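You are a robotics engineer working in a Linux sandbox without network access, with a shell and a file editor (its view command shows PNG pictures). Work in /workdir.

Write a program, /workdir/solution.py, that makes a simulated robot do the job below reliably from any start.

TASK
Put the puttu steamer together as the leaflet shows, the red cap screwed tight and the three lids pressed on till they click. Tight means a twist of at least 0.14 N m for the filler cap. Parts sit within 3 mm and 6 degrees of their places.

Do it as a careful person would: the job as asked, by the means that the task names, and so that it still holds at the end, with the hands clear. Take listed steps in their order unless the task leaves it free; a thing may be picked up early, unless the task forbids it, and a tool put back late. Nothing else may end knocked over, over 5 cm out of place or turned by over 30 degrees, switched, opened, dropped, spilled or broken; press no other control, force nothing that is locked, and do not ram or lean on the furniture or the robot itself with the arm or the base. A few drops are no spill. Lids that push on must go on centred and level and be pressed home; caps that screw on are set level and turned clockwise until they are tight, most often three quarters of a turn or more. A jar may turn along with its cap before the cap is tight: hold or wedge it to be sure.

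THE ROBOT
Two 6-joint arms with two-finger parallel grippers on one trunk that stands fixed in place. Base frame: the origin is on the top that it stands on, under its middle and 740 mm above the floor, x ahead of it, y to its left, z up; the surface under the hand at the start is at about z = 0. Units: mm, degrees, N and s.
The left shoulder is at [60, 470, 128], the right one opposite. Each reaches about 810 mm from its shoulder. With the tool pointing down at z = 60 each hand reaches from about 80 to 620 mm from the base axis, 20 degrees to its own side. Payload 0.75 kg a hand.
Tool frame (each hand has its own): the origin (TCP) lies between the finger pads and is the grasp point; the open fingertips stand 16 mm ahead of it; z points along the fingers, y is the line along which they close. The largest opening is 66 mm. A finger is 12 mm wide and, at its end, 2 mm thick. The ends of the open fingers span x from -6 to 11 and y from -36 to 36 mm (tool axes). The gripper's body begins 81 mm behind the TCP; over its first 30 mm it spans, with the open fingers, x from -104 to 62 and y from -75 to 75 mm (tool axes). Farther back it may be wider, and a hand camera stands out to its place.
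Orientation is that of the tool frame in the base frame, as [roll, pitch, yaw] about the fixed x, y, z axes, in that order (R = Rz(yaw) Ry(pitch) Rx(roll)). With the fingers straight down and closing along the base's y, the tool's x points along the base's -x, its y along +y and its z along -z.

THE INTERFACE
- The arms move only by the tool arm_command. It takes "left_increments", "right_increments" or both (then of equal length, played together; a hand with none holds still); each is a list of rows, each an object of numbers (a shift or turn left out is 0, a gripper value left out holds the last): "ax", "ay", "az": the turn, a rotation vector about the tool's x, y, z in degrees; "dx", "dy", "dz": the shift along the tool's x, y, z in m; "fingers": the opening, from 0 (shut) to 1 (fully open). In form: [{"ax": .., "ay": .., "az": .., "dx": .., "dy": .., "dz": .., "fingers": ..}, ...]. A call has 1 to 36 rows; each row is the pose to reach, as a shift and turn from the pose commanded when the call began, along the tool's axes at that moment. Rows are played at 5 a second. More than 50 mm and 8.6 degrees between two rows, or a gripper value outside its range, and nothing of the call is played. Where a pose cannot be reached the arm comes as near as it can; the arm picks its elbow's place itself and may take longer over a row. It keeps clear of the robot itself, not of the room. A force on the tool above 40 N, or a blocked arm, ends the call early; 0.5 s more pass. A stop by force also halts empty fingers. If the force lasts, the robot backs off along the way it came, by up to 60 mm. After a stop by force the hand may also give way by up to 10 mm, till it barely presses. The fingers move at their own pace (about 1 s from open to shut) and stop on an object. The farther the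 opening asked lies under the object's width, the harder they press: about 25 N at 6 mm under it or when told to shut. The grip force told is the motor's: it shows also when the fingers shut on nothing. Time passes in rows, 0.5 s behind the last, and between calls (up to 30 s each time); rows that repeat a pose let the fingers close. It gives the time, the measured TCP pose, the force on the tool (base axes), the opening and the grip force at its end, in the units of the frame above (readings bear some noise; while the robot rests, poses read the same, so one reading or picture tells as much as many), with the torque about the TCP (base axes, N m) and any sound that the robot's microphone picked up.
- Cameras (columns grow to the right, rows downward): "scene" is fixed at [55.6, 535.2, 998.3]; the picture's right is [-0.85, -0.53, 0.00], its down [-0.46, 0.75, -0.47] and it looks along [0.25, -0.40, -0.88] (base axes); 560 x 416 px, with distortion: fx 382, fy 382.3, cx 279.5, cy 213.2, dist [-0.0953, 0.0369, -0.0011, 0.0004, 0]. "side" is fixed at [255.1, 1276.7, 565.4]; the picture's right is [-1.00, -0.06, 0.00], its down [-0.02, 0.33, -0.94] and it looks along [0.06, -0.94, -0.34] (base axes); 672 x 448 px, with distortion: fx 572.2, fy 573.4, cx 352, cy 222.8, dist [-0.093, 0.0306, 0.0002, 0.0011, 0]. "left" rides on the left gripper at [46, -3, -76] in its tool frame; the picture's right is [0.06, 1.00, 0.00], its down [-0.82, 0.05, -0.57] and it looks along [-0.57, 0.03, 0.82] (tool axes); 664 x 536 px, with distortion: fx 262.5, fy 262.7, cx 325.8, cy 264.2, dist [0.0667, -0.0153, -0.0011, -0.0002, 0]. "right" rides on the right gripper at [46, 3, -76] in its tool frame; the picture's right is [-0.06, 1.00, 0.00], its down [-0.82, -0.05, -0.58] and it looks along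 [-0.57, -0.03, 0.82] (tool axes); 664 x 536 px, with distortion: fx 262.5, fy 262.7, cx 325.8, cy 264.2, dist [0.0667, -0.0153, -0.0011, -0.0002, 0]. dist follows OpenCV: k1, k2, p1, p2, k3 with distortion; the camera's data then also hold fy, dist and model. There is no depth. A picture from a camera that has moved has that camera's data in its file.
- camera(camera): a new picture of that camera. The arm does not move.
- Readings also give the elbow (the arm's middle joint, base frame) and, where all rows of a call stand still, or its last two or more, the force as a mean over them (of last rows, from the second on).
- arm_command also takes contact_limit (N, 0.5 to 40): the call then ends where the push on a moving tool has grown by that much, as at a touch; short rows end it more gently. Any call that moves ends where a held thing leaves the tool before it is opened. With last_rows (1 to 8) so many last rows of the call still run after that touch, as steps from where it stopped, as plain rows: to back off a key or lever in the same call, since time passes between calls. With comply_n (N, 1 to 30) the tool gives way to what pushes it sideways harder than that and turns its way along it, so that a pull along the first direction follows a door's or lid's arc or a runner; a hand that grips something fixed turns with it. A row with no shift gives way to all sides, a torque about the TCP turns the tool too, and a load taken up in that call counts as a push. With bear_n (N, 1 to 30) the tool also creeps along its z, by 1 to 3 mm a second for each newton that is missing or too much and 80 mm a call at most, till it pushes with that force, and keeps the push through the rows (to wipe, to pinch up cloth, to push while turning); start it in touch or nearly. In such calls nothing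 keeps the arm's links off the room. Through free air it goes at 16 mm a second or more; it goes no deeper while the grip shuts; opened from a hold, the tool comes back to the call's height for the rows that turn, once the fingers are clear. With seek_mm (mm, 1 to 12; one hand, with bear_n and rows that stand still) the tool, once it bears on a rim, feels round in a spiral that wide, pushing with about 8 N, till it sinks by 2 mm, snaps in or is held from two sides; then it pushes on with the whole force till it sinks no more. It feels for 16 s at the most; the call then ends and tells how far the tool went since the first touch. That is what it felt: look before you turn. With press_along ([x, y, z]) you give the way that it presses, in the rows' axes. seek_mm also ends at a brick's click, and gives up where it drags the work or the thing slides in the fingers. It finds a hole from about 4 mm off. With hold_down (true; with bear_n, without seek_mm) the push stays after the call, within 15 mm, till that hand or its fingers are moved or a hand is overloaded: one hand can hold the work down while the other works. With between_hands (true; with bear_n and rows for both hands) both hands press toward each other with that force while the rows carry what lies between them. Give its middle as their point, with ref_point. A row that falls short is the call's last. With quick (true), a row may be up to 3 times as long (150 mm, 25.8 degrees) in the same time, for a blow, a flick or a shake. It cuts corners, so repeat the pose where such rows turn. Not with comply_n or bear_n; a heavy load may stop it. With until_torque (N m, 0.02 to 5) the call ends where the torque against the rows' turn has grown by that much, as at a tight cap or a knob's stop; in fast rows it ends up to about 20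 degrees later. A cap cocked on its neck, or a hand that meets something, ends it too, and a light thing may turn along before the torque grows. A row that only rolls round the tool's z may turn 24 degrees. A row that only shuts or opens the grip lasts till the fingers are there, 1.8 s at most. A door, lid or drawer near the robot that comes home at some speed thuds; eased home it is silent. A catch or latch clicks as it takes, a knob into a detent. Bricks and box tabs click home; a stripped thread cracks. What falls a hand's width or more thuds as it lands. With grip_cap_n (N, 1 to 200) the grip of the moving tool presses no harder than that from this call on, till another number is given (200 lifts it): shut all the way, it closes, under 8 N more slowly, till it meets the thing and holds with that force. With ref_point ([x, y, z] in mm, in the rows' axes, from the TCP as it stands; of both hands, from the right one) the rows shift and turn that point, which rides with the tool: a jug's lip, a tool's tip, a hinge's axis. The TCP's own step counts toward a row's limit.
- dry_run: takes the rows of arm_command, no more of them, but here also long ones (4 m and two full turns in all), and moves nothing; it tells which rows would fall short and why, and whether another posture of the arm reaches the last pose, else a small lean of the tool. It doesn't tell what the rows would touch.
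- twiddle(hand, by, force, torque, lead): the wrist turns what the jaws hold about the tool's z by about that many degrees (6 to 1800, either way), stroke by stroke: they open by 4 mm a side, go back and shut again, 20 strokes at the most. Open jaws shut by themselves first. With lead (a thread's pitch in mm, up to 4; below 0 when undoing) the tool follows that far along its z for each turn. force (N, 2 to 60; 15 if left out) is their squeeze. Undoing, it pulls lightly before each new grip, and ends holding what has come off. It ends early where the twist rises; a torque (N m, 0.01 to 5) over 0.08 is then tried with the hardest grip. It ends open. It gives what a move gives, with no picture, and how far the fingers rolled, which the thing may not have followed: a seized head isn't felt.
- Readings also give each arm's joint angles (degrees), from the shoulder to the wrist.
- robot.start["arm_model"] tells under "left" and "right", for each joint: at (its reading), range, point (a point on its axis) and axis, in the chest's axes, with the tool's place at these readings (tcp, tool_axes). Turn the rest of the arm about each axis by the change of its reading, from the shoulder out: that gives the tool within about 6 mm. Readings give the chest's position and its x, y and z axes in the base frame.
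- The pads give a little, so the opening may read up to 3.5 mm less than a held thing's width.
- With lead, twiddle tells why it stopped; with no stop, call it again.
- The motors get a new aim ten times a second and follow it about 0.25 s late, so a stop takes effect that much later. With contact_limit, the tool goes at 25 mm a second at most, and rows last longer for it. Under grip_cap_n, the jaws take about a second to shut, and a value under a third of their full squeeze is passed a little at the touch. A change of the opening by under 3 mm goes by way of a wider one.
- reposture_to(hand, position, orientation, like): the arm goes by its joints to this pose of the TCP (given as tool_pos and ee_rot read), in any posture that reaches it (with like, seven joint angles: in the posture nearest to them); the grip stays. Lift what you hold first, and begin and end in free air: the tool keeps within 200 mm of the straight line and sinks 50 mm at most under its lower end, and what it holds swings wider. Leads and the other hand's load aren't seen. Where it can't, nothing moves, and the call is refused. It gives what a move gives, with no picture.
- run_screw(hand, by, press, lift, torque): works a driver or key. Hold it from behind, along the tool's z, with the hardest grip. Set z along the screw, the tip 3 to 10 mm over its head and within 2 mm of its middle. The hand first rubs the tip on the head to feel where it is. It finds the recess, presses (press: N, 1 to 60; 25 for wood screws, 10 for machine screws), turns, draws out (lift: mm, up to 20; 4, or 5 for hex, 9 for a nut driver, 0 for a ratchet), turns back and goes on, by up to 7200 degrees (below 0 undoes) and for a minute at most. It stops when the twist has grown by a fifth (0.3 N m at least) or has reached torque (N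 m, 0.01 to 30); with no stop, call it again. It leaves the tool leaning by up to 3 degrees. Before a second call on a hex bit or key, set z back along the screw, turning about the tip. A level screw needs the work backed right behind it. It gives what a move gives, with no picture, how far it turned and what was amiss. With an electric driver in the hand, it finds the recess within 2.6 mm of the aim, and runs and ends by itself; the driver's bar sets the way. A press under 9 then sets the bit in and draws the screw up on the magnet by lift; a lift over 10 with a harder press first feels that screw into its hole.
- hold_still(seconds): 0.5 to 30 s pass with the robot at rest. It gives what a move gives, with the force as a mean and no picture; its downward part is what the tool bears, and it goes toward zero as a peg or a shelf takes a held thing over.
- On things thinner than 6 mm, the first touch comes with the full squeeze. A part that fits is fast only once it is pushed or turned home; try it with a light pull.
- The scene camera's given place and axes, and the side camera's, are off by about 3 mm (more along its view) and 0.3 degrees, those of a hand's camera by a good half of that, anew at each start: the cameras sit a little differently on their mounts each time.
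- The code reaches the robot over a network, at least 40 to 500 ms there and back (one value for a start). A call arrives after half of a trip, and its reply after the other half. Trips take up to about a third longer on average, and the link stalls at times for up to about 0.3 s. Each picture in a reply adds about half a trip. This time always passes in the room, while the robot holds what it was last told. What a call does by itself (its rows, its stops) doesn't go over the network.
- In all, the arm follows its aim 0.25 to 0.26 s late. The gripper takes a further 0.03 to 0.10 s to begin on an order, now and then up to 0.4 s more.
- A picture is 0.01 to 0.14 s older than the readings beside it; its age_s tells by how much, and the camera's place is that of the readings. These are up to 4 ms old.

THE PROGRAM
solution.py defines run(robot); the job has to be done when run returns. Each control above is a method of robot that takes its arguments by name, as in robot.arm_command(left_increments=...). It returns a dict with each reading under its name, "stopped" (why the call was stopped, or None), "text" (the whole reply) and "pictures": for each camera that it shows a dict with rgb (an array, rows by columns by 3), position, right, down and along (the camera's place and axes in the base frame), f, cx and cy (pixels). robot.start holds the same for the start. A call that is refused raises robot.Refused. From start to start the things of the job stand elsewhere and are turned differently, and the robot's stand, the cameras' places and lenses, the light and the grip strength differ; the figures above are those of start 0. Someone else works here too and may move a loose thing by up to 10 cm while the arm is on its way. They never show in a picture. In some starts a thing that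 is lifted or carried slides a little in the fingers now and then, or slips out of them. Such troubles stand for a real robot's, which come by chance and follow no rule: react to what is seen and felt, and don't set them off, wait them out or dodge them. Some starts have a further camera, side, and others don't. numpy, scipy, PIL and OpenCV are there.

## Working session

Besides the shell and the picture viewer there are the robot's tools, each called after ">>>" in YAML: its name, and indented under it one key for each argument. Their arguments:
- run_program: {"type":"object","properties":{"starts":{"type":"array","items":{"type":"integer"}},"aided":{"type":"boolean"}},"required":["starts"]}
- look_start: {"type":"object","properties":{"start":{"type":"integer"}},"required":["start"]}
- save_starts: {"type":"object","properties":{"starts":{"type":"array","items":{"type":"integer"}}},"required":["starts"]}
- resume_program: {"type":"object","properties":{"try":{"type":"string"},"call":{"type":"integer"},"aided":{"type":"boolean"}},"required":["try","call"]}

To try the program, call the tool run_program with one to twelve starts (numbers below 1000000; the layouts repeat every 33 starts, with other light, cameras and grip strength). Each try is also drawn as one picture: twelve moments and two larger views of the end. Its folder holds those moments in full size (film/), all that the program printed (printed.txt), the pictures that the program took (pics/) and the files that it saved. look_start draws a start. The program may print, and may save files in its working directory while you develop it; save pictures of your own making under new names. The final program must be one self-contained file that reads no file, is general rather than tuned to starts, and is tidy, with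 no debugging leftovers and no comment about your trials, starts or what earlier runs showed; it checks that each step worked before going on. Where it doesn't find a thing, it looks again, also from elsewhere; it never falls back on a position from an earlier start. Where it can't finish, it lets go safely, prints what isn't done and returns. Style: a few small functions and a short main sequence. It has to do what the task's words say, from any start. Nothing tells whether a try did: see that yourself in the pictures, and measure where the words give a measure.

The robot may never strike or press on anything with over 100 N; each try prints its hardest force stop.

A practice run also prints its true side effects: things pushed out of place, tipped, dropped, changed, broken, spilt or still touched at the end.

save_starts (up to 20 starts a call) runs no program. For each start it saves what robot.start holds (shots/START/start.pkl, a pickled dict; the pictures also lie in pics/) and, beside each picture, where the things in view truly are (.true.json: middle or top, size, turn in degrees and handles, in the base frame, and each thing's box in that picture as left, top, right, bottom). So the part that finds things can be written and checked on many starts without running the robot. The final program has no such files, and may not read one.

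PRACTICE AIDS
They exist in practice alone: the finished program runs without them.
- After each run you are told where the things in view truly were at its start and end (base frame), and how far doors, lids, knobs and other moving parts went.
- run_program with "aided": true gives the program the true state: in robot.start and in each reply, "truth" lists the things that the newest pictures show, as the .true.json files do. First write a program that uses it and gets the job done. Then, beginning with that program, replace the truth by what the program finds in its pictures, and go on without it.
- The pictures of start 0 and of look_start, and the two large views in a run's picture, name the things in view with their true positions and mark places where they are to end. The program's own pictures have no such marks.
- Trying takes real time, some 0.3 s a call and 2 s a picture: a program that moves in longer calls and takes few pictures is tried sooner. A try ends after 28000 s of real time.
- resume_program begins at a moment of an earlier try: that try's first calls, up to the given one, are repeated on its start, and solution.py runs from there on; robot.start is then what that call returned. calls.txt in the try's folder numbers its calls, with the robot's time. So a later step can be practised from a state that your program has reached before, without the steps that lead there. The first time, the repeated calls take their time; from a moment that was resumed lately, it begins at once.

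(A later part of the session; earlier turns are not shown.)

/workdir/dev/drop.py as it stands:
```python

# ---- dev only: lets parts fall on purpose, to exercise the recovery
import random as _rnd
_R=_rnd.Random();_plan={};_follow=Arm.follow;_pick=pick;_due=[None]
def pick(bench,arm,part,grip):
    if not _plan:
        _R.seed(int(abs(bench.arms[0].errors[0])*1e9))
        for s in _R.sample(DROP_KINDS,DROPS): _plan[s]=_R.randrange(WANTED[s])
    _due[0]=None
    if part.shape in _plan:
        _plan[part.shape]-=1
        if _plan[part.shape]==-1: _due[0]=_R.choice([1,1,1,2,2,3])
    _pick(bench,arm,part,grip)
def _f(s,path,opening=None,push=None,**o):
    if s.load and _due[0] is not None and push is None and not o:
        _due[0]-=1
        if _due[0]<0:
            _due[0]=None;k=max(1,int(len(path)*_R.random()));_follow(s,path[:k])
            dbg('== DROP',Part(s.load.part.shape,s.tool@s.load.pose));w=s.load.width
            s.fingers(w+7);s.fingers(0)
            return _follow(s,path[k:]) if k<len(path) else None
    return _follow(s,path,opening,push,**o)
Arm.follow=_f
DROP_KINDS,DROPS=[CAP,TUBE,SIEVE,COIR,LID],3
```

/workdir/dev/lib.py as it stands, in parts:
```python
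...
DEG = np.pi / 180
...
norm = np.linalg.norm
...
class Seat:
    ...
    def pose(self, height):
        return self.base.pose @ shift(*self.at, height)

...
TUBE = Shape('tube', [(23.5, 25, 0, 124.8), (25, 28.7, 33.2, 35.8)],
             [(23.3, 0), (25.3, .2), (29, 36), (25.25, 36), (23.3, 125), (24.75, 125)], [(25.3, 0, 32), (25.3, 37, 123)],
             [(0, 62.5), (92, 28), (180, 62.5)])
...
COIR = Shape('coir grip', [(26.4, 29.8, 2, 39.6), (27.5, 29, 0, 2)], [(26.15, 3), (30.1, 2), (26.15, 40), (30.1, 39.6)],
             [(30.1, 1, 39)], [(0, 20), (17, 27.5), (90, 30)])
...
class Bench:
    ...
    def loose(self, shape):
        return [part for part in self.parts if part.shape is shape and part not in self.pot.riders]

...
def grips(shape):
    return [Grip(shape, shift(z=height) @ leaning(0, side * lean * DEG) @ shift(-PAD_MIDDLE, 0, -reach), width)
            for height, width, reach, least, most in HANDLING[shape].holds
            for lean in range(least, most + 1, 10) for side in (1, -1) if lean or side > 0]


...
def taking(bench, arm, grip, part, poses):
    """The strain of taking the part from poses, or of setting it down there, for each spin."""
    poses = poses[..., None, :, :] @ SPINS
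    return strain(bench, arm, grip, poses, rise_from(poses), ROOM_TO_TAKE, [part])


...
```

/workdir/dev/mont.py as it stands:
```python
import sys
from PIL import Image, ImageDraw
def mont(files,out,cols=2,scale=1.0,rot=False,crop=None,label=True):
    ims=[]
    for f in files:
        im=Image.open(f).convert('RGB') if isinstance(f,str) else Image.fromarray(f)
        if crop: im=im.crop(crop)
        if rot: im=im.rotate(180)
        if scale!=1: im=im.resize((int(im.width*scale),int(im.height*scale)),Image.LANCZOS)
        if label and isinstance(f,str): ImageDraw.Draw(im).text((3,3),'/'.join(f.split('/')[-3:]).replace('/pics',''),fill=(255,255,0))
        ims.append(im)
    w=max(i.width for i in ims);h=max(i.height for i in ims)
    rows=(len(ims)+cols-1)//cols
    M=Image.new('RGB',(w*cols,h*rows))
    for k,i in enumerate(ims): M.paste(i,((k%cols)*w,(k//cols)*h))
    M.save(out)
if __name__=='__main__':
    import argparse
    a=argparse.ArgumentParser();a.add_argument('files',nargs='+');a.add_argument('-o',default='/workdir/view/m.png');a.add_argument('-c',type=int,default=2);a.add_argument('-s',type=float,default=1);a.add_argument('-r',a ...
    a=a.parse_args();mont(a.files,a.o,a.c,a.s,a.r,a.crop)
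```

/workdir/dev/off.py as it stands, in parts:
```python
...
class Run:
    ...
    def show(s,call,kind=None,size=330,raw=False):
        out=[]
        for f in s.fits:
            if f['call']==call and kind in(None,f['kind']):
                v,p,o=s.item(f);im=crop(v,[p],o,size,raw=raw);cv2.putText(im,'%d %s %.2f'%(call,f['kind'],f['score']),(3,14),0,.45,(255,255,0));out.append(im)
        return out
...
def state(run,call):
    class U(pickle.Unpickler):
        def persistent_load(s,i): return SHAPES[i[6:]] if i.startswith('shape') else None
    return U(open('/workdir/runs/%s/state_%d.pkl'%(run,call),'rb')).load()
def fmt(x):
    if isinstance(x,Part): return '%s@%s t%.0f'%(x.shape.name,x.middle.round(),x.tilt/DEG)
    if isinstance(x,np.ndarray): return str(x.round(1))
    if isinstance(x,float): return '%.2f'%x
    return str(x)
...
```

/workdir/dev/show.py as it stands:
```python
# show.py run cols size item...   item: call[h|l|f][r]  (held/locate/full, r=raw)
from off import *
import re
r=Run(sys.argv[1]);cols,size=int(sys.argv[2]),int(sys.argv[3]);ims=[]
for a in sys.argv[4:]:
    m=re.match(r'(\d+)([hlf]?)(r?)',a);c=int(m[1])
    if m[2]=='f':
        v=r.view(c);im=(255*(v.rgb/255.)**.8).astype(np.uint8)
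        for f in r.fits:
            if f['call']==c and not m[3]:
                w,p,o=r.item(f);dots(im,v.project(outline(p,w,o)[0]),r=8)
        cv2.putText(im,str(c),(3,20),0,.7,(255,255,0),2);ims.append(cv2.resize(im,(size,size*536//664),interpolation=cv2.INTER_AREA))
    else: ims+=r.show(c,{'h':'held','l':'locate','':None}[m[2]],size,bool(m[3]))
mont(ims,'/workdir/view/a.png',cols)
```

>>> run_program:
  starts: [43,44,46,48,49,51,39,41]
  aided: true

```text
start 43: the program ran to its end; ended at 1107 s after 407 calls; force stops 0; side effects: none; picture: runs/017_start43/film.png
truly, at the start (base frame, mm): puttu steamer middle [312.0, 7.0, 50.0], turned -89.0 degrees; puttu tube middle [395.0, 490.0, 63.0], turned 29.0 degrees; stemmed sieve middle [142.0, -197.0, 44.0], turned 91.0 degrees; coir grip middle [497.0, 420.0, 27.0], turned -130.0 degrees; puttu tube middle [303.0, 432.0, 75.0], turned -117.0 degrees; stemmed sieve middle [137.0, -354.0, 44.0], turned 59.0 degrees; coir grip middle [454.0, 308.0, 32.0], turned -166.0 degrees; puttu tube middle [255.0, 316.0, 75.0], turned -162.0 degrees; stemmed sieve middle [128.0, -265.0, 44.0], turned 102.0 degrees; coir grip middle [295.0, 217.0, 32.0], turned 134.0 degrees; filler cap middle [346.0, -196.0, 22.0], turned 112.0 degrees; vented lid middle [457.0, -399.0, 28.0], turned 10.0 degrees; vented lid middle [438.0, -287.0, 28.0], turned -33.0 degrees; vented lid middle [260.0, -395.0, 28.0], turned -76.0 degrees; tube board middle [322.0, 305.0, 6.0], turned -90.0 degrees; steamer leaflet middle [598.0, 22.0, 133.0], turned -91.0 degrees
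truly, at the end (base frame, mm): puttu steamer middle [312.0, 7.0, 50.0], turned -89.0 degrees; puttu tube middle [395.0, 490.0, 63.0], turned 29.0 degrees; stemmed sieve middle [142.0, -197.0, 44.0], turned 91.0 degrees; coir grip middle [497.0, 420.0, 27.0], turned -130.0 degrees; puttu tube middle [303.0, 432.0, 75.0], turned -117.0 degrees; stemmed sieve middle [137.0, -354.0, 44.0], turned 59.0 degrees; coir grip middle [454.0, 308.0, 32.0], turned -166.0 degrees; puttu tube middle [255.0, 316.0, 75.0], turned -162.0 degrees; stemmed sieve middle [128.0, -265.0, 44.0], turned 102.0 degrees; coir grip middle [295.0, 217.0, 32.0], turned 134.0 degrees; filler cap middle [331.0, -13.0, 92.0], turned 128.0 degrees; vented lid middle [457.0, -399.0, 28.0], turned 10.0 degrees; vented lid middle [438.0, -287.0, 28.0], turned -33.0 degrees; vented lid middle [260.0, -395.0, 28.0], turned -76.0 degrees; tube board middle [322.0, 305.0, 6.0], turned -90.0 degrees; sieve board middle [322.0, -295.0, 6.0], turned -90.0 degrees
Looking again: a part has slipped from the fingers
Looking again: a cap is missing
Looking again: a cap is missing
Looking again: a cap is missing
Looking again: a cap is missing
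Traceback (most recent call last):
  File "solution.py", line 1514, in main_run
    assemble(bench)
    ~~~~~~~~^^^^^^^
  File "solution.py", line 1491, in assemble
    step(bench, seat)
    ~~~~^^^^^^^^^^^^^
  File "solution.py", line 1425, in fill
    raise Trouble(f'a {seat.shape.name} is missing')
<run_path>.Trouble: a cap is missing

During handling of the above exception, another exception occurred:

Traceback (most recent call last):
  File "solution.py", line 1565, in run
    try: globals().get('experiment',main_run)(rec)
         ~~~~~~~~~~~~~~~~~~~~~~~~~~~~~~~~~~~~^^^^^
  File "solution.py", line 1518, in main_run
    dbg('== TROUBLE', str(trouble), '' if isinstance(trouble, Trouble) else repr(_tb.format_exc()[-900:]))
    ~~~^^^^^^^^^^^^^^^^^^^^^^^^^^^^^^^^^^^^^^^^^^^^^^^^^^^^^^^^^^^^^^^^^^^^^^^^^^^^^^^^^^^^^^^^^^^^^^^^^^^
  File "solution.py", line 1588, in dbg
    if len(_TR)>=4 and len(set(_TR[-4:]))==1: raise _Stop()
                                              ^^^^^^^^^^^^^
<run_path>._Stop

start 44: the program ran to its end; ended at 2285 s after 974 calls; force stops 0; side effects: none; picture: runs/017_start44/film.png
truly, at the start (base frame, mm): puttu steamer middle [317.0, -96.0, 50.0], turned -94.0 degrees; puttu tube middle [611.0, 192.0, 28.0], turned -31.0 degrees; stemmed sieve middle [139.0, -338.0, 44.0], turned -31.0 degrees; coir grip middle [243.0, 376.0, 27.0], turned -85.0 degrees; puttu tube middle [403.0, 120.0, 75.0], turned -17.0 degrees; stemmed sieve middle [256.0, -320.0, 56.0], turned 169.0 degrees; coir grip middle [426.0, 305.0, 32.0], turned 95.0 degrees; puttu tube middle [173.0, 172.0, 75.0], turned 152.0 degrees; stemmed sieve middle [444.0, -573.0, 44.0], turned 154.0 degrees; coir grip middle [238.0, 283.0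, 32.0], turned -173.0 degrees; filler cap middle [366.0, -573.0, 10.0], turned 124.0 degrees; vented lid middle [283.0, -471.0, 28.0], turned 122.0 degrees; vented lid middle [113.0, -225.0, 16.0], turned 53.0 degrees; vented lid middle [410.0, -483.0, 28.0], turned 156.0 degrees; tube board middle [320.0, 208.0, 6.0], turned -91.0 degrees; sieve board middle [322.0, -395.0, 6.0], turned -90.0 degrees
truly, at the end (base frame, mm): puttu steamer middle [323.0, -66.0, 50.0], turned -87.0 degrees; puttu tube middle [375.0, -64.0, 145.0], turned 121.0 degrees; stemmed sieve middle [375.0, -63.0, 144.0], turned 78.0 degrees; coir grip middle [299.0, -112.0, 138.0], turned 124.0 degrees; puttu tube middle [294.0, -23.0, 145.0], turned -44.0 degrees; stemmed sieve middle [299.0, -113.0, 144.0], turned -111.0 degrees; coir grip middle [462.0, 13.0, 20.0], turned -166.0 degrees; puttu tube middle [299.0, -113.0, 145.0], turned 125.0 degrees; stemmed sieve middle [294.0, -24.0, 144.0], turned -130.0 degrees; coir grip middle [375.0, -63.0, 138.0], turned 25.0 degrees; filler cap middle [323.0, -66.0, 92.0], turned -47.0 degrees; vented lid middle [283.0, -471.0, 28.0], turned 122.0 degrees; vented lid middle [113.0, -225.0, 16.0], turned 53.0 degrees; vented lid middle [410.0, -483.0, 28.0], turned 156.0 degrees; sieve board middle [322.0, -395.0, 6.0], turned -90.0 degrees; tube board middle [320.0, 208.0, 6.0], turned -91.0 degrees
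Looking again: a part has slipped from the fingers
Looking again: the cap is not where it was
Looking again: the cap has shifted in the fingers
Looking again: the cap is not where it was
Looking again: a part has slipped from the fingers
Looking again: a part has slipped from the fingers
Looking again: no coir grip can be brought to its place
Looking again: no coir grip can be brought to its place
Looking again: no coir grip can be brought to its place
Looking again: no coir grip can be brought to its place
Traceback (most recent call last):
  File "solution.py", line 1514, in main_run
    assemble(bench)
    ~~~~~~~~^^^^^^^
  File "solution.py", line 1491, in assemble
    step(bench, seat)
    ~~~~^^^^^^^^^^^^^
  File "solution.py", line 1434, in fill
    raise Trouble(f'no {seat.shape.name} can be brought to its place')
<run_path>.Trouble: no coir grip can be brought to its place

During handling of the above exception, another exception occurred:

Traceback (most recent call last):
  File "solution.py", line 1565, in run
    try: globals().get('experiment',main_run)(rec)
         ~~~~~~~~~~~~~~~~~~~~~~~~~~~~~~~~~~~~^^^^^
  File "solution.py", line 1518, in main_run
    dbg('== TROUBLE', str(trouble), '' if isinstance(trouble, Trouble) else repr(_tb.format_exc()[-900:]))
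    ~~~^^^^^^^^^^^^^^^^^^^^^^^^^^^^^^^^^^^^^^^^^^^^^^^^^^^^^^^^^^^^^^^^^^^^^^^^^^^^^^^^^^^^^^^^^^^^^^^^^^^
  File "solution.py", line 1588, in dbg
    if len(_TR)>=4 and len(set(_TR[-4:]))==1: raise _Stop()
                                              ^^^^^^^^^^^^^
<run_path>._Stop

start 46: the program ran to its end; ended at 1117 s after 545 calls; force stops 0; side effects: puttu filler is still touched; picture: runs/017_start46/film.png
truly, at the start (base frame, mm): puttu steamer middle [372.0, 55.0, 50.0], turned -90.0 degrees; puttu tube middle [353.0, 286.0, 75.0], turned 179.0 degrees; stemmed sieve middle [411.0, -333.0, 56.0], turned 153.0 degrees; coir grip middle [268.0, 297.0, 32.0], turned -63.0 degrees; puttu tube middle [494.0, 532.0, 63.0], turned 100.0 degrees; stemmed sieve middle [591.0, -285.0, 13.0], turned -91.0 degrees; coir grip middle [551.0, 308.0, 27.0], turned 91.0 degrees; puttu tube middle [225.0, 127.0, 63.0], turned 104.0 degrees; stemmed sieve middle [319.0, -210.0, 56.0], turned 142.0 degrees; coir grip middle [234.0, 393.0, 32.0], turned 171.0 degrees; filler cap middle [393.0, -252.0, 22.0], turned 162.0 degrees; vented lid middle [176.0, -6.0, 16.0], turned 164.0 degrees; vented lid middle [400.0, -434.0, 21.0], turned -15.0 degrees; vented lid middle [179.0, -320.0, 16.0], turned -45.0 degrees; tube board middle [372.0, 355.0, 6.0], turned -90.0 degrees; sieve board middle [361.0, -261.0, 6.0], turned -89.0 degrees
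truly, at the end (base frame, mm): puttu steamer middle [372.0, 55.0, 50.0], turned -90.0 degrees; puttu tube middle [353.0, 286.0, 75.0], turned 179.0 degrees; stemmed sieve middle [411.0, -333.0, 56.0], turned 153.0 degrees; coir grip middle [268.0, 297.0, 32.0], turned -63.0 degrees; puttu tube middle [494.0, 532.0, 63.0], turned 100.0 degrees; stemmed sieve middle [591.0, -285.0, 13.0], turned -91.0 degrees; coir grip middle [551.0, 308.0, 27.0], turned 91.0 degrees; puttu tube middle [225.0, 127.0, 63.0], turned 104.0 degrees; stemmed sieve middle [319.0, -210.0, 56.0], turned 141.0 degrees; coir grip middle [234.0, 393.0, 32.0], turned 171.0 degrees; filler cap middle [372.0, 55.0, 118.0], turned 5.0 degrees; vented lid middle [176.0, -6.0, 16.0], turned 164.0 degrees; vented lid middle [400.0, -434.0, 21.0], turned -15.0 degrees; vented lid middle [179.0, -320.0, 16.0], turned -45.0 degrees; steamer leaflet middle [645.0, 29.0, 133.0], turned -91.0 degrees; tube board middle [372.0, 355.0, 6.0], turned -90.0 degrees
Looking again: a part has slipped from the fingers
Looking again: the cap does not go on
Looking again: the cap does not go on
Looking again: the cap does not go on
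Looking again: the cap does not go on
    ~~~~~~~~^^^^^^^
  File "solution.py", line 1491, in assemble
    step(bench, seat)
    ~~~~^^^^^^^^^^^^^
  File "solution.py", line 1438, in fill
    insert(bench, arm, seat) if rest is None else set_down(bench, arm, rest[None])
    ~~~~~~^^^^^^^^^^^^^^^^^^
  File "solution.py", line 1358, in insert
    enter(bench, arm, seat, tool)
    ~~~~~^^^^^^^^^^^^^^^^^^^^^^^^
  File "solution.py", line 1324, in enter
    raise Trouble(f'the {seat.shape.name} does not go on')
<run_path>.Trouble: the cap does not go on

During handling of the above exception, another exception occurred:

Traceback (most recent call last):
  File "solution.py", line 1565, in run
    try: globals().get('experiment',main_run)(rec)
         ~~~~~~~~~~~~~~~~~~~~~~~~~~~~~~~~~~~~^^^^^
  File "solution.py", line 1518, in main_run
    dbg('== TROUBLE', str(trouble), '' if isinstance(trouble, Trouble) else repr(_tb.format_exc()[-900:]))
    ~~~^^^^^^^^^^^^^^^^^^^^^^^^^^^^^^^^^^^^^^^^^^^^^^^^^^^^^^^^^^^^^^^^^^^^^^^^^^^^^^^^^^^^^^^^^^^^^^^^^^^
  File "solution.py", line 1588, in dbg
    if len(_TR)>=4 and len(set(_TR[-4:]))==1: raise _Stop()
                                              ^^^^^^^^^^^^^
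<run_path>._Stop

start 48: the program ran to its end; ended at 1627 s after 825 calls; force stops 0; side effects: none; picture: runs/017_start48/film.png
truly, at the start (base frame, mm): puttu steamer middle [268.0, 85.0, 50.0], turned 4.0 degrees; puttu tube middle [405.0, 459.0, 75.0], turned 33.0 degrees; stemmed sieve middle [138.0, -346.0, 13.0], turned 86.0 degrees; coir grip middle [285.0, 483.0, 32.0], turned -169.0 degrees; puttu tube middle [234.0, 248.0, 75.0], turned 110.0 degrees; stemmed sieve middle [341.0, -447.0, 44.0], turned -46.0 degrees; coir grip middle [386.0, 367.0, 32.0], turned 2.0 degrees; puttu tube middle [362.0, 259.0, 75.0], turned 17.0 degrees; stemmed sieve middle [613.0, -235.0, 13.0], turned -83.0 degrees; coir grip middle [487.0, 180.0, 20.0], turned 173.0 degrees; filler cap middle [183.0, -61.0, 10.0], turned 146.0 degrees; vented lid middle [350.0, -353.0, 28.0], turned 139.0 degrees; vented lid middle [174.0, -176.0, 16.0], turned -115.0 degrees; vented lid middle [485.0, -381.0, 28.0], turned -46.0 degrees; tube board middle [372.0, 355.0, 6.0], turned -90.0 degrees; sieve board middle [369.0, -272.0, 6.0], turned -89.0 degrees
truly, at the end (base frame, mm): puttu steamer middle [267.0, 86.0, 50.0], turned 4.0 degrees; puttu tube middle [224.0, 57.0, 145.0], turned -33.0 degrees; stemmed sieve middle [224.0, 58.0, 144.0], turned 86.0 degrees; coir grip middle [264.0, 138.0, 138.0], turned 105.0 degrees; puttu tube middle [314.0, 63.0, 145.0], turned 104.0 degrees; stemmed sieve middle [263.0, 138.0, 144.0], turned 58.0 degrees; coir grip middle [224.0, 57.0, 138.0], turned 27.0 degrees; puttu tube middle [264.0, 138.0, 145.0], turned -9.0 degrees; stemmed sieve middle [313.0, 63.0, 144.0], turned 79.0 degrees; coir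 grip middle [314.0, 62.0, 138.0], turned -154.0 degrees; filler cap middle [267.0, 86.0, 92.0], turned 55.0 degrees; vented lid middle [314.0, 63.0, 211.0], turned 110.0 degrees; vented lid middle [264.0, 138.0, 211.0], turned -93.0 degrees; vented lid middle [224.0, 57.0, 211.0], turned 28.0 degrees; tube board middle [372.0, 355.0, 6.0], turned -90.0 degrees; sieve board middle [369.0, -272.0, 6.0], turned -89.0 degrees
Looking again: a part has slipped from the fingers
Looking again: the sieve has shifted in the fingers
Looking again: a part has slipped from the fingers
The steamer is put together.

start 49: the program ran to its end; ended at 1125 s after 424 calls; force stops 0; side effects: none; picture: runs/017_start49/film.png
truly, at the start (base frame, mm): puttu steamer middle [372.0, 5.0, 50.0], turned -90.0 degrees; puttu tube middle [231.0, 342.0, 75.0], turned -105.0 degrees; stemmed sieve middle [520.0, -356.0, 56.0], turned 178.0 degrees; coir grip middle [235.0, 466.0, 27.0], turned 103.0 degrees; puttu tube middle [495.0, 285.0, 75.0], turned -40.0 degrees; stemmed sieve middle [473.0, -264.0, 56.0], turned -70.0 degrees; coir grip middle [452.0, 190.0, 32.0], turned 80.0 degrees; puttu tube middle [68.0, 263.0, 28.0], turned -120.0 degrees; stemmed sieve middle [425.0, -169.0, 56.0], turned 176.0 degrees; coir grip middle [423.0, 495.0, 20.0], turned -127.0 degrees; filler cap middle [221.0, -399.0, 22.0], turned 72.0 degrees; vented lid middle [209.0, -204.0, 28.0], turned 38.0 degrees; vented lid middle [376.0, -351.0, 28.0], turned 177.0 degrees; vented lid middle [348.0, -461.0, 22.0], turned 0.0 degrees; tube board middle [372.0, 305.0, 6.0], turned -90.0 degrees; sieve board middle [364.0, -292.0, 6.0], turned -87.0 degrees
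truly, at the end (base frame, mm): puttu steamer middle [367.0, 26.0, 50.0], turned -99.0 degrees; puttu tube middle [418.0, 18.0, 145.0], turned 155.0 degrees; stemmed sieve middle [520.0, -356.0, 56.0], turned 178.0 degrees; coir grip middle [235.0, 466.0, 27.0], turned 103.0 degrees; puttu tube middle [491.0, 24.0, 28.0], turned -5.0 degrees; stemmed sieve middle [473.0, -264.0, 56.0], turned -70.0 degrees; coir grip middle [452.0, 190.0, 32.0], turned 80.0 degrees; puttu tube middle [335.0, -15.0, 145.0], turned 128.0 degrees; stemmed sieve middle [425.0, -169.0, 56.0], turned 176.0 degrees; coir grip middle [423.0, 495.0, 20.0], turned -127.0 degrees; filler cap middle [367.0, 26.0, 92.0], turned -138.0 degrees; vented lid middle [209.0, -204.0, 28.0], turned 38.0 degrees; vented lid middle [376.0, -351.0, 28.0], turned 177.0 degrees; vented lid middle [348.0, -461.0, 22.0], turned 0.0 degrees; sieve board middle [364.0, -293.0, 6.0], turned -87.0 degrees; tube board middle [372.0, 305.0, 6.0], turned -90.0 degrees
Looking again: a part has slipped from the fingers
Looking again: no tube can be brought to its place
Looking again: no tube can be brought to its place
Looking again: no tube can be brought to its place
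Looking again: no tube can be brought to its place
Traceback (most recent call last):
  File "solution.py", line 1514, in main_run
    assemble(bench)
    ~~~~~~~~^^^^^^^
  File "solution.py", line 1491, in assemble
    step(bench, seat)
    ~~~~^^^^^^^^^^^^^
  File "solution.py", line 1434, in fill
    raise Trouble(f'no {seat.shape.name} can be brought to its place')
<run_path>.Trouble: no tube can be brought to its place

During handling of the above exception, another exception occurred:

Traceback (most recent call last):
  File "solution.py", line 1565, in run
    try: globals().get('experiment',main_run)(rec)
         ~~~~~~~~~~~~~~~~~~~~~~~~~~~~~~~~~~~~^^^^^
  File "solution.py", line 1518, in main_run
    dbg('== TROUBLE', str(trouble), '' if isinstance(trouble, Trouble) else repr(_tb.format_exc()[-900:]))
    ~~~^^^^^^^^^^^^^^^^^^^^^^^^^^^^^^^^^^^^^^^^^^^^^^^^^^^^^^^^^^^^^^^^^^^^^^^^^^^^^^^^^^^^^^^^^^^^^^^^^^^
  File "solution.py", line 1588, in dbg
    if len(_TR)>=4 and len(set(_TR[-4:]))==1: raise _Stop()
                                              ^^^^^^^^^^^^^
<run_path>._Stop

start 51: the program ran to its end; ended at 2425 s after 1163 calls; force stops 0; side effects: none; picture: runs/017_start51/film.png
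truly, at the start (base frame, mm): puttu steamer middle [343.0, -89.0, 50.0], turned -173.0 degrees; puttu tube middle [409.0, 477.0, 28.0], turned -180.0 degrees; stemmed sieve middle [212.0, -192.0, 14.0], turned -10.0 degrees; coir grip middle [546.0, 206.0, 27.0], turned 149.0 degrees; puttu tube middle [283.0, 190.0, 75.0], turned -96.0 degrees; stemmed sieve middle [258.0, -517.0, 56.0], turned -78.0 degrees; coir grip middle [258.0, 326.0, 32.0], turned -116.0 degrees; puttu tube middle [395.0, 102.0, 75.0], turned -5.0 degrees; stemmed sieve middle [469.0, -406.0, 56.0], turned -48.0 degrees; coir grip middle [286.0, 90.0, 32.0], turned -2.0 degrees; filler cap middle [333.0, -315.0, 22.0], turned -41.0 degrees; vented lid middle [479.0, -257.0, 28.0], turned -77.0 degrees; vented lid middle [315.0, -430.0, 28.0], turned 167.0 degrees; vented lid middle [441.0, -586.0, 16.0], turned 115.0 degrees; tube board middle [372.0, 205.0, 6.0], turned -90.0 degrees; steamer leaflet middle [642.0, -95.0, 133.0], turned -90.0 degrees
truly, at the end (base frame, mm): puttu steamer middle [336.0, -87.0, 50.0], turned -169.0 degrees; puttu tube middle [346.0, -139.0, 145.0], turned -9.0 degrees; stemmed sieve middle [288.0, -70.0, 144.0], turned -74.0 degrees; coir grip middle [287.0, -70.0, 138.0], turned 100.0 degrees; puttu tube middle [287.0, -70.0, 145.0], turned -114.0 degrees; stemmed sieve middle [375.0, -54.0, 144.0], turned 76.0 degrees; coir grip middle [376.0, -53.0, 138.0], turned -66.0 degrees; puttu tube middle [376.0, -53.0, 145.0], turned 166.0 degrees; coir grip middle [346.0, -138.0, 138.0], turned -8.0 degrees; filler cap middle [336.0, -87.0, 92.0], turned 103.0 degrees; vented lid middle [287.0, -70.0, 211.0], turned -44.0 degrees; vented lid middle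 [346.0, -139.0, 211.0], turned -161.0 degrees; vented lid middle [376.0, -53.0, 211.0], turned -173.0 degrees; sieve board middle [372.0, -395.0, 6.0], turned -90.0 degrees; tube board middle [372.0, 205.0, 6.0], turned -90.0 degrees
Looking again: a part has slipped from the fingers
Looking again: the cap does not go on
Looking again: a part has slipped from the fingers
Looking again: the hand does not get to the tube
Looking again: the hand does not get to the tube
Looking again: a part has slipped from the fingers
Looking again: a part has slipped from the fingers
The steamer is put together.

start 39: the program ran to its end; ended at 1538 s after 729 calls; force stops 0; side effects: none; picture: runs/017_start39/film.png
truly, at the start (base frame, mm): puttu steamer middle [321.0, -30.0, 50.0], turned -89.0 degrees; puttu tube middle [18.0, 277.0, 28.0], turned -170.0 degrees; stemmed sieve middle [441.0, -432.0, 56.0], turned -93.0 degrees; coir grip middle [271.0, 401.0, 32.0], turned -109.0 degrees; puttu tube middle [193.0, 171.0, 75.0], turned -55.0 degrees; stemmed sieve middle [458.0, -325.0, 56.0], turned -52.0 degrees; coir grip middle [438.0, 364.0, 32.0], turned -103.0 degrees; puttu tube middle [184.0, 385.0, 75.0], turned 163.0 degrees; stemmed sieve middle [429.0, -532.0, 44.0], turned 100.0 degrees; coir grip middle [145.0, 49.0, 20.0], turned 101.0 degrees; filler cap middle [216.0, -380.0, 22.0], turned 136.0 degrees; vented lid middle [145.0, -44.0, 16.0], turned -81.0 degrees; vented lid middle [275.0, -516.0, 22.0], turned -128.0 degrees; vented lid middle [150.0, -201.0, 22.0], turned -118.0 degrees; tube board middle [306.0, 274.0, 6.0], turned -94.0 degrees; steamer leaflet middle [592.0, -45.0, 133.0], turned -90.0 degrees
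truly, at the end (base frame, mm): puttu steamer middle [319.0, -30.0, 50.0], turned -91.0 degrees; puttu tube middle [293.0, 15.0, 145.0], turned 119.0 degrees; stemmed sieve middle [371.0, -31.0, 144.0], turned -78.0 degrees; coir grip middle [294.0, 15.0, 138.0], turned 13.0 degrees; puttu tube middle [371.0, -31.0, 145.0], turned -56.0 degrees; stemmed sieve middle [293.0, 15.0, 144.0], turned -14.0 degrees; coir grip middle [371.0, -32.0, 138.0], turned -101.0 degrees; puttu tube middle [292.0, -75.0, 145.0], turned -106.0 degrees; stemmed sieve middle [292.0, -75.0, 144.0], turned 171.0 degrees; coir grip middle [292.0, -75.0, 138.0], turned 82.0 degrees; filler cap middle [319.0, -30.0, 92.0], turned -139.0 degrees; vented lid middle [293.0, 15.0, 211.0], turned -61.0 degrees; vented lid middle [371.0, -31.0, 211.0], turned 46.0 degrees; vented lid middle [292.0, -75.0, 211.0], turned -167.0 degrees; sieve board middle [322.0, -345.0, 6.0], turned -90.0 degrees; tube board middle [306.0, 274.0, 6.0], turned -94.0 degrees
Looking again: a part has slipped from the fingers
Looking again: a part has slipped from the fingers
Looking again: the coir grip is not where it was
Looking again: a part has slipped from the fingers
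The steamer is put together.

start 41: the program ran to its end; ended at 1542 s after 710 calls; force stops 0; side effects: none; picture: runs/017_start41/film.png
truly, at the start (base frame, mm): puttu steamer middle [372.0, 5.0, 50.0], turned -90.0 degrees; puttu tube middle [363.0, 375.0, 75.0], turned 117.0 degrees; stemmed sieve middle [513.0, -281.0, 56.0], turned -170.0 degrees; coir grip middle [310.0, 486.0, 20.0], turned 88.0 degrees; puttu tube middle [387.0, 202.0, 75.0], turned -99.0 degrees; stemmed sieve middle [415.0, -246.0, 56.0], turned 14.0 degrees; coir grip middle [207.0, 383.0, 32.0], turned 55.0 degrees; puttu tube middle [221.0, 91.0, 63.0], turned -16.0 degrees; stemmed sieve middle [500.0, -455.0, 44.0], turned 28.0 degrees; coir grip middle [466.0, 222.0, 32.0], turned -1.0 degrees; filler cap middle [501.0, -358.0, 22.0], turned -24.0 degrees; vented lid middle [349.0, -440.0, 25.0], turned 90.0 degrees; vented lid middle [172.0, -312.0, 16.0], turned -166.0 degrees; vented lid middle [266.0, -350.0, 28.0], turned -154.0 degrees; tube board middle [357.0, 302.0, 6.0], turned -89.0 degrees; sieve board middle [362.0, -286.0, 6.0], turned -90.0 degrees
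truly, at the end (base frame, mm): puttu steamer middle [365.0, 18.0, 50.0], turned -94.0 degrees; puttu tube middle [342.0, 65.0, 145.0], turned 86.0 degrees; stemmed sieve middle [342.0, 65.0, 144.0], turned -155.0 degrees; coir grip middle [417.0, 14.0, 138.0], turned -79.0 degrees; puttu tube middle [417.0, 14.0, 145.0], turned -122.0 degrees; stemmed sieve middle [417.0, 15.0, 144.0], turned 3.0 degrees; coir grip middle [343.0, 64.0, 138.0], turned 159.0 degrees; puttu tube middle [336.0, -25.0, 145.0], turned -29.0 degrees; stemmed sieve middle [336.0, -26.0, 144.0], turned 66.0 degrees; coir grip middle [337.0, -25.0, 138.0], turned 37.0 degrees; filler cap middle [365.0, 18.0, 92.0], turned -176.0 degrees; vented lid middle [342.0, 65.0, 211.0], turned -111.0 degrees; vented lid middle [336.0, -25.0, 211.0], turned 86.0 degrees; vented lid middle [417.0, 14.0, 211.0], turned -25.0 degrees; tube board middle [357.0, 302.0, 6.0], turned -89.0 degrees; sieve board middle [362.0, -286.0, 6.0], turned -90.0 degrees
Looking again: a part has slipped from the fingers
Looking again: a part has slipped from the fingers
Looking again: a part has slipped from the fingers
The steamer is put together.
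```

```bash
cd /workdir; for s in 44 46 48 51 39 41 49 43; do echo "--- $s"; grep '== ' runs/017_start$s/dbg.txt | grep -v 'stock\|stroke' | grep -A3 'DROP\|TROUBLE' | grep -v '^--\|slipped' | cut -d' ' -f1,4- | cut -c1-125 | head -22; done
```

```text
--- 44
59 DROP cap@[ 437.3 -350.5  263.1] t19
108 cap [ 348.3 -224.5   16.3] 25.32 right 10.00 22.30 1.11 False
110 TROUBLE the cap is not where it was 
155 cap [ 348.7 -224.2   16.7] 25.54 right -10.00 21.43 1.88 False
178 TROUBLE the cap has shifted in the fingers 
231 cap [ 352.2 -226.    15.1] 25.46 right 10.00 22.30 2.82 False
233 TROUBLE the cap is not where it was 
278 cap [ 351.3 -227.    15.4] 87.17 right 90.00 12.00 9.88 cap@[ 351. -374.   27.] t90
300 cap [ 349.3 -375.    29.4] 89.82 right 50.00 20.70 6.67 cap@[ 435.  -290.    21.4] t0
320 cap [ 436.6 -288.6   22.7] 0.09 right 0.00 22.00 1.68 False
588 DROP sieve@[ 426.7 -100.2  277.5] t0
637 sieve [ 133.7 -339.4   47.9] 0.79 right 30.00 91.91 3.30 False
672 sieve [ 404.5 -219.    15.8] 98.51 right -60.00 44.83 6.99 sieve@[ 288.  -290.    55.9] t0
696 sieve [ 289.1 -290.    57.9] 1.46 right 10.00 92.28 1.25 False
764 DROP coir grip@[424.1 -22.3 260.9] t3
813 coir grip [230.6 283.6  33. ] 0.92 left 50.00 29.77 5.67 False
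841 coir grip [455.4  13.9  19.6] 0.02 left 0.00 30.00 inf False
841 TROUBLE no coir grip can be brought to its place 
886 coir grip [455.4  14.4  20.5] 0.11 left 0.00 30.00 inf False
886 TROUBLE no coir grip can be brought to its place 
930 coir grip [455.7  14.4  20.6] 0.13 left 0.00 30.00 inf False
930 TROUBLE no coir grip can be brought to its place 
--- 46
60 DROP cap@[ 399.  -246.8   69.5] t1
110 cap [ 359.2 -229.8   24.9] 0.06 right 20.00 22.31 4.07 False
128 cap [ 359.3 -240.5   28.2] 0.07 right 20.00 22.31 3.95 False
145 cap [ 356.9 -241.5   23.9] 0.02 right 20.00 22.31 4.02 False
198 TROUBLE the cap does not go on 
256 cap [ 434.6 -229.    24.3] 0.04 right 20.00 22.31 5.35 False
307 TROUBLE the cap does not go on 
366 cap [ 435.5 -228.8   24.7] 0.05 right 30.00 22.04 5.33 False
385 cap [ 431.3 -235.6   23.4] 0.01 right 30.00 22.04 5.47 False
438 TROUBLE the cap does not go on 
496 cap [117.3 173.1   9.7] 0.08 left 0.00 22.00 0.21 False
545 TROUBLE the cap does not go on 
--- 48
59 DROP cap@[215.1 -52.4 111.6] t6
112 cap [216.9 -56.7   7.5] 0.01 left 10.00 22.30 1.09 False
213 tube [400.  459.2  74.7] 0.57 left 0.00 104.00 0.01 False
243 tube [231.2 246.5  73.3] 0.52 left 0.00 104.00 0.06 False
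366 DROP sieve@[ 554.7 -251.2  335.6] t67
370 TROUBLE the sieve has shifted in the fingers 
427 sieve [ 554.5 -412.4   12.6] 97.57 right 100.00 42.73 9.85 sieve@[ 288. -248.   25.] t100
450 sieve [ 283.  -243.2   24.9] 101.31 right 60.00 49.17 6.94 sieve@[120.  -80.   43.9] t0
471 sieve [116.9 -77.2  47.9] 0.41 left 10.00 92.28 1.52 False
591 DROP coir grip@[384.4 312.7 121.8] t3
644 coir grip [388.1 312.8  32.1] 0.08 left 10.00 30.34 0.83 False
672 coir grip [484.2 180.8  21.5] 0.47 left 10.00 30.34 0.80 False
708 coir grip [280.  482.7  31.3] 0.13 left -10.00 29.47 1.07 False
--- 51
57 DROP cap@[ 349.4 -299.2   78.3] t1
106 cap [ 287.8 -214.3   16.4] 90.69 right -60.00 15.33 31.98 cap@[120. 130.  15.] t90
106 shove cap@[ 287.8 -214.3   16.4] t91 31.98 None
128 cap [120.3 133.   14.2] 86.63 right -40.00 18.29 5.73 cap@[ 309.  -290.    21.4] t0
198 TROUBLE the cap does not go on 
255 cap [140.4  47.9  10.9] 178.27 right 140.00 3.45 13.25 cap@[120. 130.  15.] t90
278 cap [119.1 130.5  14.7] 90.92 left 50.00 20.70 7.54 cap@[ 120.  -122.     9.4] t0
304 cap [ 118.1 -125.7   11.2] 0.06 right 0.00 22.00 1.66 False
426 DROP tube@[ 369.7 -215.4  203.8] t2
475 tube [409.6 481.2  28.4] 90.52 left 50.00 104.49 3.52 False
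502 tube [286.1 192.5  74.3] 0.88 left 20.00 84.61 0.95 False
530 tube [ 474.6 -133.    29.7] 90.59 right -100.00 58.84 32.79 tube@[120. 130.  28.] t92
544 TROUBLE the hand does not get to the tube 
591 tube [499.5 -98.   27.3] 90.46 right 100.00 63.77 7.35 tube@[120. 130.  28.] t92
598 TROUBLE the hand does not get to the tube 
645 tube [499.5 -98.5  27.9] 90.47 right -110.00 58.28 8.20 tube@[120. 130.  28.] t92
668 tube [119.8 128.4  29.4] 90.05 left 40.00 104.67 3.30 False
698 sieve [ 478.9 -403.    58.1] 0.53 right 30.00 91.91 2.78 False
711 DROP sieve@[ 416.7 -134.9  304.6] t9
760 sieve [ 269.1 -516.2   58.3] 0.40 right 40.00 91.27 4.43 False
820 sieve [ 398.8 -457.8   26.6] 97.43 right 60.00 49.17 9.62 sieve@[ 309.  -290.    55.9] t0
840 sieve [ 308.  -288.5   57.1] 0.55 right 30.00 91.91 4.43 False
--- 39
280 DROP sieve@[ 488.5 -321.4  212.2] t8
329 sieve [ 526.3 -311.6   45.4] 0.69 right 30.00 91.91 4.25 False
355 sieve [ 430.9 -534.9   44.9] 0.27 right 10.00 92.28 1.28 False
384 coir grip [147.9  47.4  19.4] 0.02 right 0.00 30.00 0.66 False
453 DROP coir grip@[359.8 254.4 179.4] t4
502 coir grip [355.6 254.   32.7] 0.05 left 20.00 30.49 1.15 False
504 TROUBLE the coir grip is not where it was 
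549 coir grip [375.  317.   32.3] 0.04 left -10.00 29.47 1.30 False
577 lid [147.  -46.1  14.8] 0.10 left 10.00 34.28 0.31 False
605 lid [ 152.5 -203.7   22.5] 13.05 right 20.00 34.25 0.74 False
617 DROP lid@[ 229.  -124.4  229.4] t15
666 lid [ 276.8 -519.    20.3] 10.42 right 30.00 33.91 1.68 False
695 lid [ 230.8 -137.2   16.2] 0.06 right 30.00 33.91 2.07 False
--- 41
57 DROP cap@[ 551.9 -344.6  240.8] t20
106 cap [ 580.1 -537.8   18.8] 92.92 right 50.00 20.70 6.83 cap@[ 225.  -101.     9.4] t0
127 cap [ 225.9 -104.6    9.6] 0.06 left 10.00 22.30 0.83 False
237 tube [221.6  92.6  62. ] 1.09 right 20.00 104.61 0.57 False
394 DROP sieve@[ 392.7 -154.1  273.4] t4
443 sieve [ 394.1 -154.    57.9] 0.68 right 30.00 91.91 4.23 False
469 coir grip [466.5 222.8  33.6] 0.12 left 30.00 30.45 2.59 False
499 coir grip [310.9 486.9  19.6] 0.07 left 30.00 30.45 3.25 False
631 DROP lid@[ 173.1 -311.1   60.3] t1
680 lid [ 173.8 -316.5   17.6] 4.50 right -20.00 32.54 1.79 False
--- 49
186 DROP tube@[480.1 138.4 266.5] t12
235 tube [239.7 342.   73.6] 1.20 left 30.00 104.71 1.67 False
262 tube [ 74.6 264.2  28.1] 90.60 left 40.00 104.67 3.26 False
291 tube [497.6  21.9  28. ] 92.33 left 0.00 104.00 inf False
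291 TROUBLE no tube can be brought to its place 
336 tube [497.7  21.9  27.5] 92.11 left 0.00 104.00 inf False
336 shove tube@[497.7  21.9  27.5] t92 inf None
336 TROUBLE no tube can be brought to its place 
380 tube [497.7  22.2  28.2] 92.50 left 0.00 104.00 inf False
380 shove tube@[497.7  22.2  28.2] t92 inf None
380 TROUBLE no tube can be brought to its place 
424 tube [497.9  22.2  27.4] 92.13 left 0.00 104.00 inf False
424 shove tube@[497.9  22.2  27.4] t92 inf None
424 TROUBLE no tube can be brought to its place 
--- 43
58 DROP cap@[332.7 -17.  159.8] t6
149 TROUBLE a cap is missing 
235 TROUBLE a cap is missing 
321 TROUBLE a cap is missing 
407 TROUBLE a cap is missing 
```

```bash
cd /workdir/dev && grep -h 'locate.*cap@\|held' ../runs/017_start46/dbg.txt | sed -n '5,22p' | cut -c1-110; python3 - <<'E'
from off import *
lib.dbg=lambda *a:None
ims=[]
for run,lo,hi in (('017_start46',110,135),('017_start51',106,140),('017_start44',108,180),('017_start44',278,305)):
    r=Run(run);C=sorted({f['call'] for f in r.fits if lo<f['call']<hi and f['shape']=='cap' and f['kind']=='locate' and abs(f['call']-lo)<80})[:4]
    row=[r.show(c,'locate',220,raw=k%2==0)[-1] for k,c in enumerate(C) if r.show(c,'locate',220)]
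    ims+=row+[np.zeros((220,220,3),np.uint8)]*(4-len(row))
mont(ims,'/workdir/view/a.png',4)
E
```

```text
110 262s locate v105 cap@[ 359.2 -229.8   24.9] t0 0.76 [-1.1 -0.1  3.4  0.1  0.   0. ]
112 294s locate v112 cap@[ 360.4 -233.5   27.8] t0 0.75 [ 1.2 -3.7  2.9  0.1 -0.  -0. ]
114 296s locate v114 cap@[ 360.3 -233.8   28.2] t0 0.70 [-0.  -0.3  0.4  0.1  0.   0. ]
121 307s held v121 cap@[ 354.2 -227.2   62.4] t6 0.86 [-2.6  0.1  7.6  0.3 -5.7 -0.1]
128 319s locate v128 cap@[ 359.3 -240.5   28.2] t0 0.70 [ 1.  -5.9  3.8  0.1 -0.3 -0. ]
130 322s locate v130 cap@[ 357.6 -241.9   29.3] t0 0.74 [-1.8 -1.4  1.1  0.  -0.  -0. ]
132 324s locate v132 cap@[ 357.5 -241.6   28.7] t0 0.72 [-0.1  0.3 -0.7  0.  -0.  -0. ]
138 333s held v138 cap@[ 353.2 -235.5   63.1] t5 0.86 [-2.8  0.2  7.9  0.2 -5.6 -0.1]
145 344s locate v145 cap@[ 356.9 -241.5   23.9] t0 0.67 [-0.3 -1.2 -0.7 -0.3  0.1 -0. ]
147 346s locate v147 cap@[ 357.1 -241.4   23.5] t0 0.63 [ 0.2  0.1 -0.4 -0.   0.   0. ]
149 349s locate v149 cap@[ 356.9 -241.3   23.5] t0 0.62 [-0.2  0.1  0.   0.   0.   0. ]
157 361s held v157 cap@[ 355.1 -240.7   63.4] t4 0.89 [ 1.4  0.4  0.9 -0.  -4.1  0. ]
161 369s held v161 cap@[409.3  39.8 125.6] t1 0.91 [-0.1  0.1  0.9 -0.1  0.2  0. ]
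164 372s held v164 cap@[376.6  54.9 122.7] t1 0.87 [ 0.1 -0.1 -0.   0.   0.1 -0. ]
169 380s held v169 cap@[378.7  59.1 105. ] t1 0.87 [ 0.   0.  -0.1 -0.  -0.   0. ]
171 382s held v171 cap@[380.1  59.1 118.6] t2 0.89 [ 0.1  0.  -0.2 -0.   0.1  0. ]
176 390s held v176 cap@[378.6  62.  104.9] t2 0.89 [ 0.1 -0.  -0.3  0.   0.2 -0. ]
178 393s held v178 cap@[378.5  61.8 115.5] t1 0.85 [-0.1 -0.1  0.3  0.  -0.1 -0. ]
```

View /workdir/view/a.png

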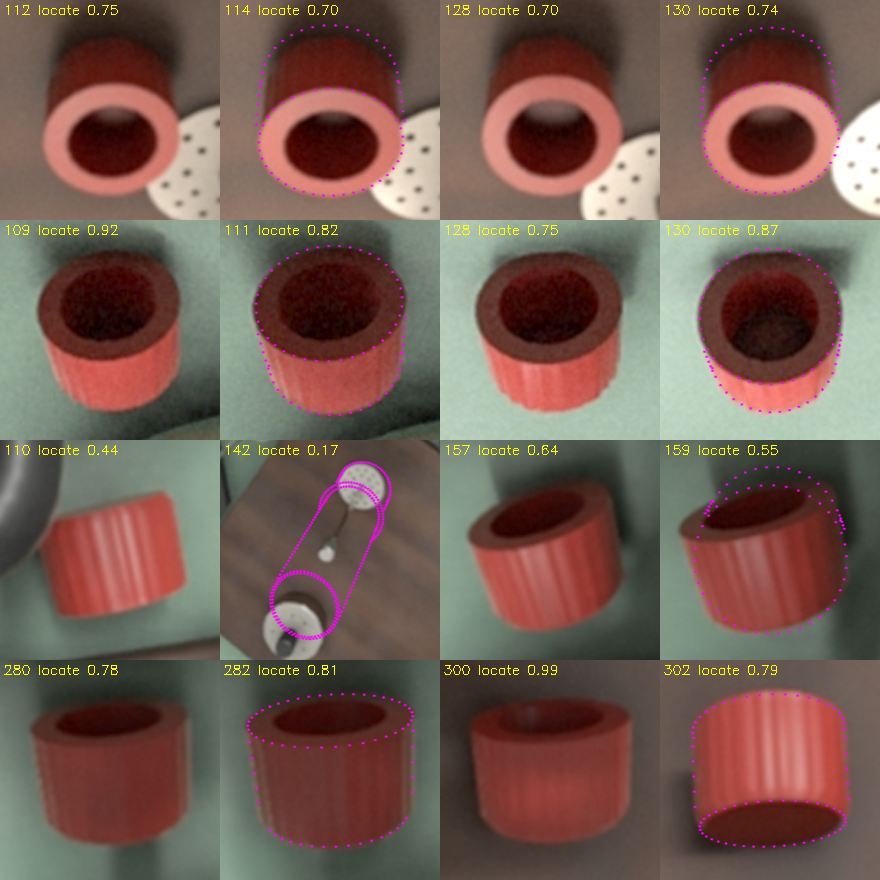

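```bash
cd /workdir/dev && cat > t4.py <<'E'
from off import *
lib.dbg=lambda *a:None
for run,call,sh in (('017_start44',841,COIR),('017_start49',291,TUBE),('017_start51',544,TUBE)):
    b=state(run,call);part=min(b.loose(sh),key=lambda p:norm(p.middle-[480,-50,0]));print(run,fmt(part),part.pose[:3,2],fmt(b.pot),b.pot.pose[:3,0],b.leaflet)
    opts=[(a,g) for a in b.arms for g in grips(sh) if abs(g.lean)<part.tilt+75*DEG]
    def best(): 
        c=[taking(b,a,g,part,part.pose).min() for a,g in opts];k=np.argmin(c);return '%.1f %s %.0f'%(c[k],opts[k][0].side,opts[k][1].lean/DEG)
    print('all',best());L=b.leaflet;b.leaflet=(900,0,1);print('no leaflet',best());b.leaflet=L
    P=b.parts;b.parts=[part];print('no parts',best());b.parts=P
E
python3 t4.py; python3 show.py 017_start44 2 664 $(grep -o 'locate v[0-9]* coir grip@.45' ../runs/017_start44/dbg.txt | grep -o 'v[0-9]*' | head -1 | tr -d v)fr 838fr; cp ../view/a.png ../view/b.png; python3 show.py 017_start51 3 440 533f 536f 594f; sed -n '/^530 .*== tube/,/^544 .*TROU/p;/^591 .*== tube/,/^598 .*TROU/p' ../runs/017_start51/dbg.txt | cut -c1-150
```

```text
017_start44 coir grip@[455.  14.  20.] t0 [0. 0. 1.] pot@[318. -66.  51.] t0 [ 0.85  0.53 -0.  ] (np.float64(484.0), np.float64(-95.0), np.float64(218.0))
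all inf left 0
no leaflet 1.2 left -40
no parts 0.1 left 20
017_start49 tube@[498.  22.  28.] t92 [-0.08 -1.   -0.04] pot@[374.  26.  53.] t0 [-0.78  0.63  0.  ] (np.float64(556.0), np.float64(-5.0), np.float64(218.0))
all inf left 0
no leaflet inf left 0
no parts 0.2 left 110
017_start51 tube@[ 499. -100.   30.] t92 [ 0.53  0.85 -0.04] pot@[350. -86.  51.] t0 [ 0.38  0.93 -0.  ] (np.float64(550.0), np.float64(-89.0), np.float64(218.0))
all 0.4 right 110
no leaflet 0.4 right 110
no parts 0.0 right 100
530 1127s == tube [ 474.6 -133.    29.7] 90.59 right -100.00 58.84 32.79 tube@[120. 130.  28.] t92
530 1127s == shove tube@[ 474.6 -133.    29.7] t91 11.74 [19.9 28.8  0. ]
537 1160s locate v537 tube@[499.3 -97.5  30.5] t89 0.79 [ 4.8  6.7  0.8  1.  -0.6  3.2]
537 1160s == tube [499.3 -97.5  30.5] 89.42 right 110.00 62.98 7.66 tube@[ 120. -122.   28.] t92
540 1170s locate v540 tube@[498.8 -99.8  29.9] t92 0.80 [-0.5 -2.3 -0.6 -2.3  1.4 -0.4]
542 1172s locate v542 tube@[498.9 -99.7  29.8] t92 0.80 [ 0.   0.1 -0.1  0.1 -0.   0. ]
543 1174s lined [ -1.2   0.2 -63.1   0.2  -0.2  -0.5]
544 1176s at grip [-2.6 -7.5 -8.3  0.6 -1.1  0.4]
544 1176s == TROUBLE the hand does not get to the tube 
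591 1277s == tube [499.5 -98.   27.3] 90.46 right 100.00 63.77 7.35 tube@[120. 130.  28.] t92
593 1309s locate v593 tube@[499.7 -98.4  27.3] t90 0.77 [ 0.2 -0.4  0.1  0.5 -0.3  0.3]
595 1311s locate v595 tube@[499.  -99.1  29.5] t92 0.81 [-0.7 -0.6  2.2 -1.6  1.  -0.1]
597 1314s lined [  2.3  -0.8 -47.6   0.2   0.1   0.1]
598 1317s at grip [ -2.8 -10.4 -14.1   0.6  -1.7   0.5]
598 1317s == TROUBLE the hand does not get to the tube Traceback (most recent call last):
  File "/workdir/dev/show.py", line 8, in <module>
    v=r.view(c);im=(255*(v.rgb/255.)**.8).astype(np.uint8)
  File "/workdir/dev/off.py", line 76, in view
    n,k,r=s.calls[call];a=s.arms[k['camera']]
                                 ~^^^^^^^^^^
KeyError: 'camera'
Traceback (most recent call last):
  File "/workdir/dev/show.py", line 8, in <module>
    v=r.view(c);im=(255*(v.rgb/255.)**.8).astype(np.uint8)
  File "/workdir/dev/off.py", line 76, in view
    n,k,r=s.calls[call];a=s.arms[k['camera']]
                                 ~^^^^^^^^^^
KeyError: 'camera'
```

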